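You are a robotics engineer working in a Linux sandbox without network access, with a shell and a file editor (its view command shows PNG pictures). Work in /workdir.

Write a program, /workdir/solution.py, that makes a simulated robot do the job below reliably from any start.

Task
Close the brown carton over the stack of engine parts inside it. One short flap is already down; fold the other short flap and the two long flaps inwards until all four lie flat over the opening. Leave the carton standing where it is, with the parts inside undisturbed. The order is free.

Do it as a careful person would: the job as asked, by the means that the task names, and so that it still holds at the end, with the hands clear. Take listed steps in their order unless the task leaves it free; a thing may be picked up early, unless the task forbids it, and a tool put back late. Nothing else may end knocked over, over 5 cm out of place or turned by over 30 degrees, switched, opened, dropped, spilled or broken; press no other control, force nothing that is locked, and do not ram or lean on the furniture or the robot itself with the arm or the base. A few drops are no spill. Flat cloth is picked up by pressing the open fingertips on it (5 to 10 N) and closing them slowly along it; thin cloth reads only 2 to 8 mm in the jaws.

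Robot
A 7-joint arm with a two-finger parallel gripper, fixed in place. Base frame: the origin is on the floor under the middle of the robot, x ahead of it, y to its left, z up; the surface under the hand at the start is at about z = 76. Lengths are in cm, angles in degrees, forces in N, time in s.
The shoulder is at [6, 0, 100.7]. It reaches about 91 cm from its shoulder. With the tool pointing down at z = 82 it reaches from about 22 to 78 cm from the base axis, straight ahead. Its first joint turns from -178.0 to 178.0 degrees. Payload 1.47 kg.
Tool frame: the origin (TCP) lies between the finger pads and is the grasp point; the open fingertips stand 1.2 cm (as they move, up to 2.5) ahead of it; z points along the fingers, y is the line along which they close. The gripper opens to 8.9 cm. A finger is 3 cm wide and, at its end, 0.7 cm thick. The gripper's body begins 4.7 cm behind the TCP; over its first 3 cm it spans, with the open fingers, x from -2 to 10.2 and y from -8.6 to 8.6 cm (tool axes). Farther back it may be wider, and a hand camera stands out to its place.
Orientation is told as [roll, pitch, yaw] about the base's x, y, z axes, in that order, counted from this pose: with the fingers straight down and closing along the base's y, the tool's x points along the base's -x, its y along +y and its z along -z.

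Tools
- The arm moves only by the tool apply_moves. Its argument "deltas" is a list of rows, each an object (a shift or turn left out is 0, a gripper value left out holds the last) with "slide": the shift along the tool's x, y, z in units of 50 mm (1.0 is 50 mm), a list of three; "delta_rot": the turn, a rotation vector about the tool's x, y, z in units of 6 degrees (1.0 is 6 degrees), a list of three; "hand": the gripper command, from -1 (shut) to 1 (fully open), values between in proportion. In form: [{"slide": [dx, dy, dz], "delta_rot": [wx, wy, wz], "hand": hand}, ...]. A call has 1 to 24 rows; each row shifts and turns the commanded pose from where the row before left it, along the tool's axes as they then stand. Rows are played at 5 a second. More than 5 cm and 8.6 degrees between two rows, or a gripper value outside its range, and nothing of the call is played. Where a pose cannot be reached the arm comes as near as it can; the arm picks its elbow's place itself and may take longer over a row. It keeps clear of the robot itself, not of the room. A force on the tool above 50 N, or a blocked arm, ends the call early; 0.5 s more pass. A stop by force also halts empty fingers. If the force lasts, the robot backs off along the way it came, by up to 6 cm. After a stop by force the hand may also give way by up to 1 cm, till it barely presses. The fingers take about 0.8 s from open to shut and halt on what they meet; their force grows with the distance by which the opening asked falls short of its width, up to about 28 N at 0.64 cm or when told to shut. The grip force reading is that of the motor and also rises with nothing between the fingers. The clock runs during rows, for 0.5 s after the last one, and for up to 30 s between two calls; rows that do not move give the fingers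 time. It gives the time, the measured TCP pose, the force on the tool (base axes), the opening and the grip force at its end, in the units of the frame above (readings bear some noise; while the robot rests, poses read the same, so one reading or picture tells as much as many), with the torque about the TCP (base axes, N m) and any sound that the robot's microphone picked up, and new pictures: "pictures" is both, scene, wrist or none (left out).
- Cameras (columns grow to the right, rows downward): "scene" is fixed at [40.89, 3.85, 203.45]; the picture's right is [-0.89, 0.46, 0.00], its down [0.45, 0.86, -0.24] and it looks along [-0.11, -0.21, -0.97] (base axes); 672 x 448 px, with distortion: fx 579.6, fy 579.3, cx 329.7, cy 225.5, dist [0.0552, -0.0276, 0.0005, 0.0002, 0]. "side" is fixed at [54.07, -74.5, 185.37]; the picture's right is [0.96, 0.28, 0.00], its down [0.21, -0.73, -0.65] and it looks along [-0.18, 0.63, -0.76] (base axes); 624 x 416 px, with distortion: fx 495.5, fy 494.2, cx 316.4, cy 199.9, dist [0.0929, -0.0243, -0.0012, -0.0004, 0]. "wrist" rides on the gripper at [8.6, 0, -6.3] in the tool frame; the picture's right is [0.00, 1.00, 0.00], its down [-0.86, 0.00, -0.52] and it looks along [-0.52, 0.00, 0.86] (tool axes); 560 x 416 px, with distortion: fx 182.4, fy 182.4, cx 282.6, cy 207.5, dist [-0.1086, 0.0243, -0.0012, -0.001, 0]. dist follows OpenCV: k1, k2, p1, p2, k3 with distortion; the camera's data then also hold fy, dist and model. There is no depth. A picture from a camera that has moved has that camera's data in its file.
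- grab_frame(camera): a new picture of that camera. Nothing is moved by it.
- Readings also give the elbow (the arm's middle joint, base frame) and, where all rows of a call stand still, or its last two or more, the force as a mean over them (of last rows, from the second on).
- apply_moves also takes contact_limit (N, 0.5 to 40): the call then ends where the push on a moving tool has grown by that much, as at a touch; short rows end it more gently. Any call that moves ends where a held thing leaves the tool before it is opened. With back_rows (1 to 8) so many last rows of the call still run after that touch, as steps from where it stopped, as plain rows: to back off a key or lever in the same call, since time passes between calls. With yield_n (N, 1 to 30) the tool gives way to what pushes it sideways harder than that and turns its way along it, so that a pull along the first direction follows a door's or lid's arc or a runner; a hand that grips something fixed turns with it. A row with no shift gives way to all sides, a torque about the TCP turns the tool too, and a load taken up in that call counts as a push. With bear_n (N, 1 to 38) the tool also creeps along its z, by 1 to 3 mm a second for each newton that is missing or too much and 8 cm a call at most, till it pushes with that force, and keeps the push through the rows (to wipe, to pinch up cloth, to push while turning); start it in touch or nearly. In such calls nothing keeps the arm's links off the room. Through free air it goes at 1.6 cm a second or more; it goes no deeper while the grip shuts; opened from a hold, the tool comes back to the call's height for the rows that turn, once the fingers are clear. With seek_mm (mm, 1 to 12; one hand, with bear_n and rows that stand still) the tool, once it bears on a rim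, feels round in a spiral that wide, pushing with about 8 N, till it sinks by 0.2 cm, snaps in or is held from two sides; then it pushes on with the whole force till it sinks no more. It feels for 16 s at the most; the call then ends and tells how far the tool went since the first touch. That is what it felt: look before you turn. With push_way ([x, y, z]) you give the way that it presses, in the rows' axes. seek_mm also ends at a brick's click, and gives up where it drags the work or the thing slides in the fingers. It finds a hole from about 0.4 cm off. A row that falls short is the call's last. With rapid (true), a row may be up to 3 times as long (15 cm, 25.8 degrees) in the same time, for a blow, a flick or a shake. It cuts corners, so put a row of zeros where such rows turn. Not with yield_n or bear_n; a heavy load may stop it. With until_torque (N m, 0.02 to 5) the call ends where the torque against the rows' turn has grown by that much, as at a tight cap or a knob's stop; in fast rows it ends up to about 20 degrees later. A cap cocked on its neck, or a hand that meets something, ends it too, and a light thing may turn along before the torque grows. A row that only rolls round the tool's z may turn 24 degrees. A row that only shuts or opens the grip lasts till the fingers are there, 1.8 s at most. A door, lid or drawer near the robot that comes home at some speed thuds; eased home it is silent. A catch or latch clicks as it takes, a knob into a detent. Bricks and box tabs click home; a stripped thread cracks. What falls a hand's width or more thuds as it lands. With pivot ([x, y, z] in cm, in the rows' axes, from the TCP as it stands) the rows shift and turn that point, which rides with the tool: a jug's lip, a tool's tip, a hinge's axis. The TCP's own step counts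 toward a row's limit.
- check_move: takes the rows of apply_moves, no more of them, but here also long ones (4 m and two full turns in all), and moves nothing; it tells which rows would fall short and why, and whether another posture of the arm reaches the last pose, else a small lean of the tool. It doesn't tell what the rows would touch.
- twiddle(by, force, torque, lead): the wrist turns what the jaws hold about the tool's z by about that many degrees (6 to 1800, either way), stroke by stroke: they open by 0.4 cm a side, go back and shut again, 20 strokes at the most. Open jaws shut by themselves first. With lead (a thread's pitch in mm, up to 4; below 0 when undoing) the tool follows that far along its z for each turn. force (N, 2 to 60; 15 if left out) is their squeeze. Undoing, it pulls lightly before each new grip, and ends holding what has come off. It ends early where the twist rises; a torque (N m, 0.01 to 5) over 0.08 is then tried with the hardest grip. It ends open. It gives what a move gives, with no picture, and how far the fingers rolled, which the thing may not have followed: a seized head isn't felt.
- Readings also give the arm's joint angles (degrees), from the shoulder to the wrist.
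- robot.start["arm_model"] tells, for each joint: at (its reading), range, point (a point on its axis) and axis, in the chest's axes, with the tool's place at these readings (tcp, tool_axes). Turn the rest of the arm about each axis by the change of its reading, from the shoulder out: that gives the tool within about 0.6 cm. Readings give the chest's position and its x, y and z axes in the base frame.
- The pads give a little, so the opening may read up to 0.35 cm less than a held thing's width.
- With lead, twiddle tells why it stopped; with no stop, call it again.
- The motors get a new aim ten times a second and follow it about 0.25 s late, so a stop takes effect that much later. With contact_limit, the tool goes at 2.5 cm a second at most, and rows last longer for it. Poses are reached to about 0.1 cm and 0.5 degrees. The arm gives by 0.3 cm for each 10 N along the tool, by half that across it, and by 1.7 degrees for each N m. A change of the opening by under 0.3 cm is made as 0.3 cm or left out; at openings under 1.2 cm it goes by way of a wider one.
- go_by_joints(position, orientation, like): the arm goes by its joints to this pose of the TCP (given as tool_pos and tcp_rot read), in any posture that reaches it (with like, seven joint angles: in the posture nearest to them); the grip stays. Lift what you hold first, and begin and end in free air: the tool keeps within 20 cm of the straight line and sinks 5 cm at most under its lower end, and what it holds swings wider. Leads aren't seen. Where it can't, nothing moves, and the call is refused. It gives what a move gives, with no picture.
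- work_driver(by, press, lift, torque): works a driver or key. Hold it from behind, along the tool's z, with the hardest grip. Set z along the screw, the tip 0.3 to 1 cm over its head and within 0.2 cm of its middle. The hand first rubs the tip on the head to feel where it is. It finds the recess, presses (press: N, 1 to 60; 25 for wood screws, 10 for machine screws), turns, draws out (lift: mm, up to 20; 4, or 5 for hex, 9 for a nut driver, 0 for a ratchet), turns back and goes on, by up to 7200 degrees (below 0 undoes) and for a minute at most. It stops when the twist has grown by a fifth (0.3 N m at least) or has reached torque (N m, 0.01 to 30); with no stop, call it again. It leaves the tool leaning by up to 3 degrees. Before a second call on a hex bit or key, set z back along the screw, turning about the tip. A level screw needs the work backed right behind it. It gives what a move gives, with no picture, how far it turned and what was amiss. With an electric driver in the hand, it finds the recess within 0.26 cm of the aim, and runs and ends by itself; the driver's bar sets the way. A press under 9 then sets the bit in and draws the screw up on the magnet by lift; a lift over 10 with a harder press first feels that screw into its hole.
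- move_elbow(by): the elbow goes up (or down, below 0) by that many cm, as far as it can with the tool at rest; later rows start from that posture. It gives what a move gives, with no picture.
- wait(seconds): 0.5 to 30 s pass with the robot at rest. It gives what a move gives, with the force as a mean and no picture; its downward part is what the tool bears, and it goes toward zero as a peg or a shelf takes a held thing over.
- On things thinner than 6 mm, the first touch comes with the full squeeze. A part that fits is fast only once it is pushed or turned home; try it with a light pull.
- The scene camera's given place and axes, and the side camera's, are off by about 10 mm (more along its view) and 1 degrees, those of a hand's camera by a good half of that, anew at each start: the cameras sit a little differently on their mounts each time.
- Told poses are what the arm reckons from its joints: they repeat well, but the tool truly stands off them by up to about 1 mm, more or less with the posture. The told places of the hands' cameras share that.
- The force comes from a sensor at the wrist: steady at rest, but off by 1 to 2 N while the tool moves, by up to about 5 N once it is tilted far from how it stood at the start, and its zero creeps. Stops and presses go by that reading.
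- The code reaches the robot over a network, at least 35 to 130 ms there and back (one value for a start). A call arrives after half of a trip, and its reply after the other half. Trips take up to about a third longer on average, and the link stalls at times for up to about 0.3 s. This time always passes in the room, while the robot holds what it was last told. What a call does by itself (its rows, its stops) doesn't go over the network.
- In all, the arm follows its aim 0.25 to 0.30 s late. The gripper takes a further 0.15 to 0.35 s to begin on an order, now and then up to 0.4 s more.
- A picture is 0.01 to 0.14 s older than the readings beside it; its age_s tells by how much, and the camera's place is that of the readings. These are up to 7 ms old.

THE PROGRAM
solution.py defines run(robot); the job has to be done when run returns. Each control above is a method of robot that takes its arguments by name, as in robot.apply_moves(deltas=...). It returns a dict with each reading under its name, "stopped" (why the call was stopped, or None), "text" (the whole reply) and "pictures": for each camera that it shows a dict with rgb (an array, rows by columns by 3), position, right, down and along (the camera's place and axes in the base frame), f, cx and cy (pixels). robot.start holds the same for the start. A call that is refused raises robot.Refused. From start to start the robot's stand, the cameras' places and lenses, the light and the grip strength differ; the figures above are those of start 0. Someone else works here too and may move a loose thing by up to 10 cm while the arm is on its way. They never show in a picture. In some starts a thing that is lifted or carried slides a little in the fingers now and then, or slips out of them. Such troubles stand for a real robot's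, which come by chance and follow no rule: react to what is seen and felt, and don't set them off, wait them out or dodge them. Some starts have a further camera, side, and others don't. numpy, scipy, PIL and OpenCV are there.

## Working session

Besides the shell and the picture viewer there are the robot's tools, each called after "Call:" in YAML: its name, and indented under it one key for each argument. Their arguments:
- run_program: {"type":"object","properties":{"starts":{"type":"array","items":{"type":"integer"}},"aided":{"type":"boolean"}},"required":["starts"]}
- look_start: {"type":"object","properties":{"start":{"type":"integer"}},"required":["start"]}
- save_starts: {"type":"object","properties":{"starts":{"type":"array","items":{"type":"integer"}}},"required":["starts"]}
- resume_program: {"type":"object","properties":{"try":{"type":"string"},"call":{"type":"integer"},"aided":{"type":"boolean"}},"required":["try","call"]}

Start 0 reads:
t: 0.0
tool_pos: [31.99, -1.95, 134.23]
tcp_rot: [0.0, 0.0, 0.0]
force: [0.0, 0.0, 0.0]
moment: [0.0, 0.0, 0.0]
width: 8.88
finger_force: 0.1
joint angles: [-109.1, -33.7, 37.7, 57.9, 35.7, 144.5, 133.9]
elbow: [13.2, 10.98, 127.38]
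chest position: [0.01, -0.01, 100.7]
chest axes: [[1.0, -0.0002, 0.0], [0.0002, 1.0, 0.0], [0.0, 0.0, 1.0]]
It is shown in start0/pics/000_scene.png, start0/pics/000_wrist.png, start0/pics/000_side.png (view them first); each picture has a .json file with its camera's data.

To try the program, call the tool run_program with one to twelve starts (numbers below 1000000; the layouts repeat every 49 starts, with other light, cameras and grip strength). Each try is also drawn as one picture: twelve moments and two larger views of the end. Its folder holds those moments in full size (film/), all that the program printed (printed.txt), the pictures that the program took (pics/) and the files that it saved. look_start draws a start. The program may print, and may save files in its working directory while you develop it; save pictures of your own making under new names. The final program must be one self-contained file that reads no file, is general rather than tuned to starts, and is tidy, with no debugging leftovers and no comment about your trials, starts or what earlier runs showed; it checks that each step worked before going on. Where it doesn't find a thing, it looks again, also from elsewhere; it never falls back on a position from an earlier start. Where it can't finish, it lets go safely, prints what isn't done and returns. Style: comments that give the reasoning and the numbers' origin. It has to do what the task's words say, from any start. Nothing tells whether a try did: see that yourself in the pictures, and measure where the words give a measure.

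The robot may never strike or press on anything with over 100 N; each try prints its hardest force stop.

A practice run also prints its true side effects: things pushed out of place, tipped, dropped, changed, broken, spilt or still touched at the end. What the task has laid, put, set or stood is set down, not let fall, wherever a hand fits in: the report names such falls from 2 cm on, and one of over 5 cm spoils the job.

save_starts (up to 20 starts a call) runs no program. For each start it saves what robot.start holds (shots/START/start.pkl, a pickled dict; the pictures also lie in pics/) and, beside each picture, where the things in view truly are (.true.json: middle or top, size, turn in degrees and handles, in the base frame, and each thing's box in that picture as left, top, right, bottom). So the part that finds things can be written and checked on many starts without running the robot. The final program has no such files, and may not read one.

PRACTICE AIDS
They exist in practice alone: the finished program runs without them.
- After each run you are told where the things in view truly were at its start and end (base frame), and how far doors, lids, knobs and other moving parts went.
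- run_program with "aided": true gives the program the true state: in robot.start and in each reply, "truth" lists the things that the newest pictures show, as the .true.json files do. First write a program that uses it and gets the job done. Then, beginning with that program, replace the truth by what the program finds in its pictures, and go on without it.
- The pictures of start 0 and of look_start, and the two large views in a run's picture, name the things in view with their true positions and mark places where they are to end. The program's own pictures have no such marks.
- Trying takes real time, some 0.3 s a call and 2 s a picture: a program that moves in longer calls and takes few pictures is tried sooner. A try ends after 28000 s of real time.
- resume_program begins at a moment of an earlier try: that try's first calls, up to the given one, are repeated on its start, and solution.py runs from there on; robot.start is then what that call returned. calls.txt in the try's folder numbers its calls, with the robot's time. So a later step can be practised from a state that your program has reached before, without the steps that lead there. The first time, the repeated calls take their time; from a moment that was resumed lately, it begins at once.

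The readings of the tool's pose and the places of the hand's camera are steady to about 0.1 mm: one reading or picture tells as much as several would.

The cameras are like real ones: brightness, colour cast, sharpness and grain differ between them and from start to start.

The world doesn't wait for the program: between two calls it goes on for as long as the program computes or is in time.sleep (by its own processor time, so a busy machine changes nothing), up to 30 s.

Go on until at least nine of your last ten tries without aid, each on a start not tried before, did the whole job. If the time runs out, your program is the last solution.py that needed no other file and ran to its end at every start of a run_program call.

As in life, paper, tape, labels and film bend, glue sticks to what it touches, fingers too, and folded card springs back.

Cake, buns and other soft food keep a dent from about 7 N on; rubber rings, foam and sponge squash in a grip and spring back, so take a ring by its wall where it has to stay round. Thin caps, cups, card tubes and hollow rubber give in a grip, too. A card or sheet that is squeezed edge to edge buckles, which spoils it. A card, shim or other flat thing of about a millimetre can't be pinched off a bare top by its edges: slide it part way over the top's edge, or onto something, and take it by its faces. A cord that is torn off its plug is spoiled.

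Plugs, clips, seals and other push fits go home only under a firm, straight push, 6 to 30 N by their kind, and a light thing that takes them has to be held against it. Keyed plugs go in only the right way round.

```bash
cd /workdir; ls -laR . | head -50; cat start0/pics/*.json; nproc; free -g; python3 -c "import cv2, scipy, numpy; print(cv2.__version__, scipy.__version__, numpy.__version__)"; pip list 2>/dev/null
```

```text
.:
total 16
drwxr-xr-x  4 agent agent 4096 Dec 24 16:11 .
drwxr-xr-x 22 root  root  4096 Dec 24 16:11 ..
drwxr-xr-x  2 agent agent 4096 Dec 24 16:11 pics
drwxr-xr-x  3 agent agent 4096 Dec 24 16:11 start0

./pics:
total 8
drwxr-xr-x 2 agent agent 4096 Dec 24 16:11 .
drwxr-xr-x 4 agent agent 4096 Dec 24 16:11 ..

./start0:
total 12
drwxr-xr-x 3 agent agent 4096 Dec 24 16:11 .
drwxr-xr-x 4 agent agent 4096 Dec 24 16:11 ..
drwxr-xr-x 2 agent agent 4096 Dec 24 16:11 pics

./start0/pics:
total 1080
drwxr-xr-x 2 agent agent   4096 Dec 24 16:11 .
drwxr-xr-x 3 agent agent   4096 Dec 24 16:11 ..
-rw-r--r-- 1 agent agent    272 Jan  1  1970 000_scene.json
-rw-r--r-- 1 agent agent 433872 Jan  1  1970 000_scene.png
-rw-r--r-- 1 agent agent    274 Jan  1  1970 000_side.json
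-rw-r--r-- 1 agent agent 380538 Jan  1  1970 000_side.png
-rw-r--r-- 1 agent agent    274 Jan  1  1970 000_wrist.json
-rw-r--r-- 1 agent agent 268922 Jan  1  1970 000_wrist.png
{"position": [40.89, 3.85, 203.45], "right": [-0.8884, 0.459, 0.0], "down": [0.4459, 0.8631, -0.2373], "along": [-0.1089, -0.2108, -0.9714], "f": 579.6, "cx": 329.7, "cy": 225.5, "fy": 579.3, "dist": [0.0552, -0.0276, 0.0005, 0.0002, 0], "model": "radial", "age_s": 0.074}{"position": [54.07, -74.5, 185.37], "right": [0.9607, 0.2775, 0.0], "down": [0.2105, -0.7288, -0.6515], "along": [-0.1808, 0.626, -0.7586], "f": 495.5, "cx": 316.4, "cy": 199.9, "fy": 494.2, "dist": [0.0929, -0.0243, -0.0012, -0.0004, 0], "model": "radial", "age_s": 0.084}{"position": [23.36, -1.98, 140.58], "right": [-0.0002, 1.0, -0.0018], "down": [0.8561, 0.0011, 0.5168], "along": [0.5168, -0.0014, -0.8561], "f": 182.4, "cx": 282.6, "cy": 207.5, "fy": 182.4, "dist": [-0.1086, 0.0243, -0.0012, -0.001, 0], "model": "radial", "age_s": 0.081}2
               total        used        free      shared  buff/cache   available
Mem:               3           0           3           0           0           3
Swap:              0           0           0
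4.12.0 1.16.1 2.3.5
```

View /workdir/start0/pics/000_scene.png

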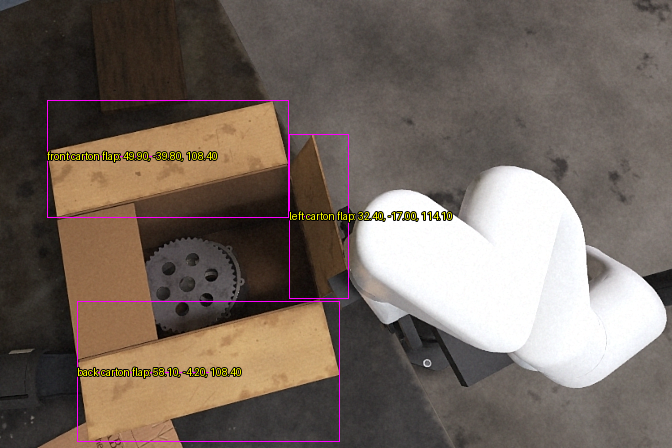

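View /workdir/start0/pics/000_wrist.png

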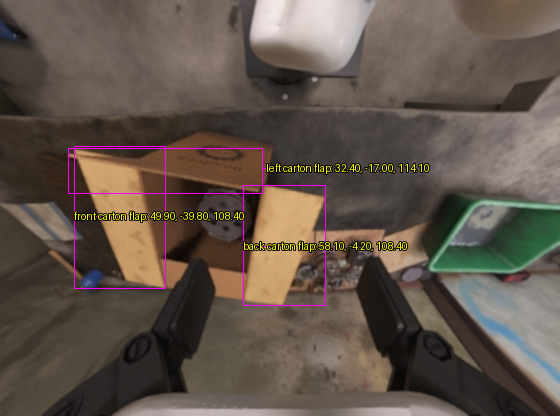

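View /workdir/start0/pics/000_side.png

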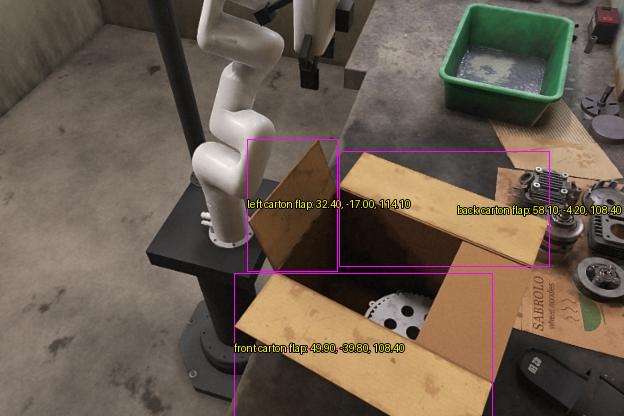

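Call:
save_starts:
  starts: [0,1,2,3,4,5,6,7,8,9,10,11,12,13,14,15,16,17,18,19]

```text
shots/0: start.pkl, pics/000_scene.true.json, pics/000_wrist.true.json, pics/000_side.true.json
shots/1: start.pkl, pics/000_scene.true.json, pics/000_wrist.true.json, pics/000_side.true.json
shots/2: start.pkl, pics/000_scene.true.json, pics/000_wrist.true.json, pics/000_side.true.json
shots/3: start.pkl, pics/000_scene.true.json, pics/000_wrist.true.json, pics/000_side.true.json
shots/4: start.pkl, pics/000_scene.true.json, pics/000_wrist.true.json, pics/000_side.true.json
shots/5: start.pkl, pics/000_scene.true.json, pics/000_wrist.true.json, pics/000_side.true.json
shots/6: start.pkl, pics/000_scene.true.json, pics/000_wrist.true.json, pics/000_side.true.json
shots/7: start.pkl, pics/000_scene.true.json, pics/000_wrist.true.json, pics/000_side.true.json
shots/8: start.pkl, pics/000_scene.true.json, pics/000_wrist.true.json, pics/000_side.true.json
shots/9: start.pkl, pics/000_scene.true.json, pics/000_wrist.true.json, pics/000_side.true.json
shots/10: start.pkl, pics/000_scene.true.json, pics/000_wrist.true.json, pics/000_side.true.json
shots/11: start.pkl, pics/000_scene.true.json, pics/000_wrist.true.json, pics/000_side.true.json
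shots/12: start.pkl, pics/000_scene.true.json, pics/000_wrist.true.json, pics/000_side.true.json
shots/13: start.pkl, pics/000_scene.true.json, pics/000_wrist.true.json, pics/000_side.true.json
shots/14: start.pkl, pics/000_scene.true.json, pics/000_wrist.true.json, pics/000_side.true.json
shots/15: start.pkl, pics/000_scene.true.json, pics/000_wrist.true.json, pics/000_side.true.json
shots/16: start.pkl, pics/000_scene.true.json, pics/000_wrist.true.json, pics/000_side.true.json
shots/17: start.pkl, pics/000_scene.true.json, pics/000_wrist.true.json, pics/000_side.true.json
shots/18: start.pkl, pics/000_scene.true.json, pics/000_wrist.true.json, pics/000_side.true.json
shots/19: start.pkl, pics/000_scene.true.json, pics/000_wrist.true.json, pics/000_side.true.json
```

```bash
cd /workdir; ls shots/0 shots/0/pics; cat shots/0/pics/*.true.json; python3 -c "
import pickle
d=pickle.load(open('shots/0/start.pkl','rb'))
for k,v in d.items():
    if k=='pictures':
        for c,p in v.items(): print(c,{a:(b if a!='rgb' else b.shape) for a,b in p.items()})
    else: print(k,v)
"
```

```text
shots/0:
pics
start.pkl

shots/0/pics:
000_scene.json
000_scene.png
000_scene.true.json
000_side.json
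000_side.png
000_side.true.json
000_wrist.json
000_wrist.png
000_wrist.true.json
{"time_s": 0.0, "things": [{"name": "left carton flap", "centre": [32.4, -17.0, 114.1], "handles": [[30.6, -16.6, 119.0]], "moves": "turns", "axis": [-0.23, -0.97, 0.0], "pivot": [34.5, -17.5, 108.1], "now": 110.0, "shut_open": [0.0, 200.0], "box": [289, 134, 348, 298]}, {"name": "back carton flap", "centre": [58.1, -4.2, 108.4], "handles": [[59.2, 0.4, 108.4]], "moves": "turns", "axis": [-0.97, 0.23, 0.0], "pivot": [56.8, -10.1, 108.5], "now": 180.3, "shut_open": [0.0, 200.0], "box": [77, 301, 339, 441]}, {"name": "front carton flap", "centre": [49.9, -39.8, 108.4], "handles": [[48.8, -44.5, 108.4]], "moves": "turns", "axis": [0.97, -0.23, 0.0], "pivot": [51.2, -33.9, 108.5], "now": 180.3, "shut_open": [0.0, 200.0], "box": [47, 100, 288, 217]}]}{"time_s": 0.0, "things": [{"name": "left carton flap", "centre": [32.4, -17.0, 114.1], "handles": [[30.6, -16.6, 119.0]], "moves": "turns", "axis": [-0.23, -0.97, 0.0], "pivot": [34.5, -17.5, 108.1], "now": 110.0, "shut_open": [0.0, 200.0], "box": [247, 139, 337, 271]}, {"name": "back carton flap", "centre": [58.1, -4.2, 108.4], "handles": [[59.2, 0.4, 108.4]], "moves": "turns", "axis": [-0.97, 0.23, 0.0], "pivot": [56.8, -10.1, 108.5], "now": 180.3, "shut_open": [0.0, 200.0], "box": [339, 151, 549, 266]}, {"name": "front carton flap", "centre": [49.9, -39.8, 108.4], "handles": [[48.8, -44.5, 108.4]], "moves": "turns", "axis": [0.97, -0.23, 0.0], "pivot": [51.2, -33.9, 108.5], "now": 180.3, "shut_open": [0.0, 200.0], "box": [234, 273, 492, 420]}]}{"time_s": 0.0, "things": [{"name": "left carton flap", "centre": [32.4, -17.0, 114.1], "handles": [[30.6, -16.6, 119.0]], "moves": "turns", "axis": [-0.23, -0.97, 0.0], "pivot": [34.5, -17.5, 108.1], "now":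 110.0, "shut_open": [0.0, 200.0], "box": [68, 148, 262, 193]}, {"name": "back carton flap", "centre": [58.1, -4.2, 108.4], "handles": [[59.2, 0.4, 108.4]], "moves": "turns", "axis": [-0.97, 0.23, 0.0], "pivot": [56.8, -10.1, 108.5], "now": 180.3, "shut_open": [0.0, 200.0], "box": [243, 185, 325, 305]}, {"name": "front carton flap", "centre": [49.9, -39.8, 108.4], "handles": [[48.8, -44.5, 108.4]], "moves": "turns", "axis": [0.97, -0.23, 0.0], "pivot": [51.2, -33.9, 108.5], "now": 180.3, "shut_open": [0.0, 200.0], "box": [74, 146, 165, 288]}]}stopped None
text t: 0.0
tool_pos: [31.99, -1.95, 134.23]
tcp_rot: [0.0, 0.0, 0.0]
force: [0.0, 0.0, 0.0]
moment: [0.0, 0.0, 0.0]
width: 8.88
finger_force: 0.1
joint angles: [-109.1, -33.7, 37.7, 57.9, 35.7, 144.5, 133.9]
elbow: [13.2, 10.98, 127.38]
chest position: [0.01, -0.01, 100.7]
chest axes: [[1.0, -0.0002, 0.0], [0.0002, 1.0, 0.0], [0.0, 0.0, 1.0]]
t 0.0
tool_pos [31.99, -1.95, 134.23]
tcp_rot [0.0, 0.0, 0.0]
force [0.0, 0.0, 0.0]
moment [0.0, 0.0, 0.0]
width 8.88
finger_force 0.1
joint angles [-109.1, -33.7, 37.7, 57.9, 35.7, 144.5, 133.9]
elbow [13.2, 10.98, 127.38]
chest position [0.01, -0.01, 100.7]
chest axes [[1.0, -0.0002, 0.0], [0.0002, 1.0, 0.0], [0.0, 0.0, 1.0]]
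scene {'position': array([ 40.89,   3.85, 203.45]), 'right': array([-0.8884,  0.459 ,  0.    ]), 'down': array([ 0.4459,  0.8631, -0.2373]), 'along': array([-0.1089, -0.2108, -0.9714]), 'f': 579.6, 'cx': 329.7, 'cy': 225.5, 'fy': 579.3, 'dist': array([ 0.0552, -0.0276,  0.0005,  0.0002,  0.    ]), 'model': 'radial', 'age_s': 0.074, 'rgb': (448, 672, 3)}
wrist {'position': array([ 23.36,  -1.98, 140.58]), 'right': array([-2.0e-04,  1.0e+00, -1.8e-03]), 'down': array([0.8561, 0.0011, 0.5168]), 'along': array([ 0.5168, -0.0014, -0.8561]), 'f': 182.4, 'cx': 282.6, 'cy': 207.5, 'fy': 182.4, 'dist': array([-0.1086,  0.0243, -0.0012, -0.001 ,  0.    ]), 'model': 'radial', 'age_s': 0.081, 'rgb': (416, 560, 3)}
side {'position': array([ 54.07, -74.5 , 185.37]), 'right': array([0.9607, 0.2775, 0.    ]), 'down': array([ 0.2105, -0.7288, -0.6515]), 'along': array([-0.1808,  0.626 , -0.7586]), 'f': 495.5, 'cx': 316.4, 'cy': 199.9, 'fy': 494.2, 'dist': array([ 0.0929, -0.0243, -0.0012, -0.0004,  0.    ]), 'model': 'radial', 'age_s': 0.084, 'rgb': (416, 624, 3)}
arm_model {'at': [-109.11, -33.69, 37.66, 57.91, 35.66, 144.49, 133.91], 'range': [[-175.0, 175.0], [-116.0, 118.0], [-175.0, 175.0], [-3.0, 181.0], [-175.0, 175.0], [-95.0, 178.0], [-175.0, 175.0]], 'point': [[6.0, 0.0, 0.0], [6.0, 0.0, 0.0], [11.32, 15.35, 24.38], [13.22, 11.04, 26.69], [26.72, 3.53, 58.22], [26.72, 3.53, 58.22], [31.99, -1.94, 48.52]], 'axis': [[0.0, 0.0, 1.0], [0.9449, -0.3274, 0.0], [0.1816, 0.5241, 0.8321], [0.9144, 0.2212, -0.3389], [0.4029, -0.4184, 0.814], [0.7206, 0.6933, -0.0003], [-0.0002, -0.0003, -1.0]], 'slides': [False, False, False, False, False, False, False], 'tcp': [31.99, -1.95, 33.54], 'tool_axes': [[-1.0, 0.0003, 0.0002], [0.0003, 1.0, -0.0003], [-0.0002, -0.0003, -1.0]]}
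```

Call:
save_starts:
  starts: [20,21,22,23,24,25,26,27,28,29,30,31,32,33,34,35,36,37,38,39]

```text
shots/20: start.pkl, pics/000_scene.true.json, pics/000_wrist.true.json, pics/000_side.true.json
shots/21: start.pkl, pics/000_scene.true.json, pics/000_wrist.true.json, pics/000_side.true.json
shots/22: start.pkl, pics/000_scene.true.json, pics/000_wrist.true.json, pics/000_side.true.json
shots/23: start.pkl, pics/000_scene.true.json, pics/000_wrist.true.json, pics/000_side.true.json
shots/24: start.pkl, pics/000_scene.true.json, pics/000_wrist.true.json, pics/000_side.true.json
shots/25: start.pkl, pics/000_scene.true.json, pics/000_wrist.true.json, pics/000_side.true.json
shots/26: start.pkl, pics/000_scene.true.json, pics/000_wrist.true.json, pics/000_side.true.json
shots/27: start.pkl, pics/000_scene.true.json, pics/000_wrist.true.json, pics/000_side.true.json
shots/28: start.pkl, pics/000_scene.true.json, pics/000_wrist.true.json, pics/000_side.true.json
shots/29: start.pkl, pics/000_scene.true.json, pics/000_wrist.true.json, pics/000_side.true.json
shots/30: start.pkl, pics/000_scene.true.json, pics/000_wrist.true.json, pics/000_side.true.json
shots/31: start.pkl, pics/000_scene.true.json, pics/000_wrist.true.json, pics/000_side.true.json
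shots/32: start.pkl, pics/000_scene.true.json, pics/000_wrist.true.json, pics/000_side.true.json
shots/33: start.pkl, pics/000_scene.true.json, pics/000_wrist.true.json, pics/000_side.true.json
shots/34: start.pkl, pics/000_scene.true.json, pics/000_wrist.true.json, pics/000_side.true.json
shots/35: start.pkl, pics/000_scene.true.json, pics/000_wrist.true.json, pics/000_side.true.json
shots/36: start.pkl, pics/000_scene.true.json, pics/000_wrist.true.json, pics/000_side.true.json
shots/37: start.pkl, pics/000_scene.true.json, pics/000_wrist.true.json, pics/000_side.true.json
shots/38: start.pkl, pics/000_scene.true.json, pics/000_wrist.true.json, pics/000_side.true.json
shots/39: start.pkl, pics/000_scene.true.json, pics/000_wrist.true.json, pics/000_side.true.json
```

Call:
save_starts:
  starts: [40,41,42,43,44,45,46,47,48,49,50,51,52,53,54,55,56,57,58,59]

```text
shots/40: start.pkl, pics/000_scene.true.json, pics/000_wrist.true.json, pics/000_side.true.json
shots/41: start.pkl, pics/000_scene.true.json, pics/000_wrist.true.json, pics/000_side.true.json
shots/42: start.pkl, pics/000_scene.true.json, pics/000_wrist.true.json, pics/000_side.true.json
shots/43: start.pkl, pics/000_scene.true.json, pics/000_wrist.true.json, pics/000_side.true.json
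shots/44: start.pkl, pics/000_scene.true.json, pics/000_wrist.true.json, pics/000_side.true.json
shots/45: start.pkl, pics/000_scene.true.json, pics/000_wrist.true.json, pics/000_side.true.json
shots/46: start.pkl, pics/000_scene.true.json, pics/000_wrist.true.json, pics/000_side.true.json
shots/47: start.pkl, pics/000_scene.true.json, pics/000_wrist.true.json, pics/000_side.true.json
shots/48: start.pkl, pics/000_scene.true.json, pics/000_wrist.true.json, pics/000_side.true.json
shots/49: start.pkl, pics/000_scene.true.json, pics/000_wrist.true.json, pics/000_side.true.json
shots/50: start.pkl, pics/000_scene.true.json, pics/000_wrist.true.json, pics/000_side.true.json
shots/51: start.pkl, pics/000_scene.true.json, pics/000_wrist.true.json, pics/000_side.true.json
shots/52: start.pkl, pics/000_scene.true.json, pics/000_wrist.true.json, pics/000_side.true.json
shots/53: start.pkl, pics/000_scene.true.json, pics/000_wrist.true.json, pics/000_side.true.json
shots/54: start.pkl, pics/000_scene.true.json, pics/000_wrist.true.json, pics/000_side.true.json
shots/55: start.pkl, pics/000_scene.true.json, pics/000_wrist.true.json, pics/000_side.true.json
shots/56: start.pkl, pics/000_scene.true.json, pics/000_wrist.true.json, pics/000_side.true.json
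shots/57: start.pkl, pics/000_scene.true.json, pics/000_wrist.true.json, pics/000_side.true.json
shots/58: start.pkl, pics/000_scene.true.json, pics/000_wrist.true.json, pics/000_side.true.json
shots/59: start.pkl, pics/000_scene.true.json, pics/000_wrist.true.json, pics/000_side.true.json
```

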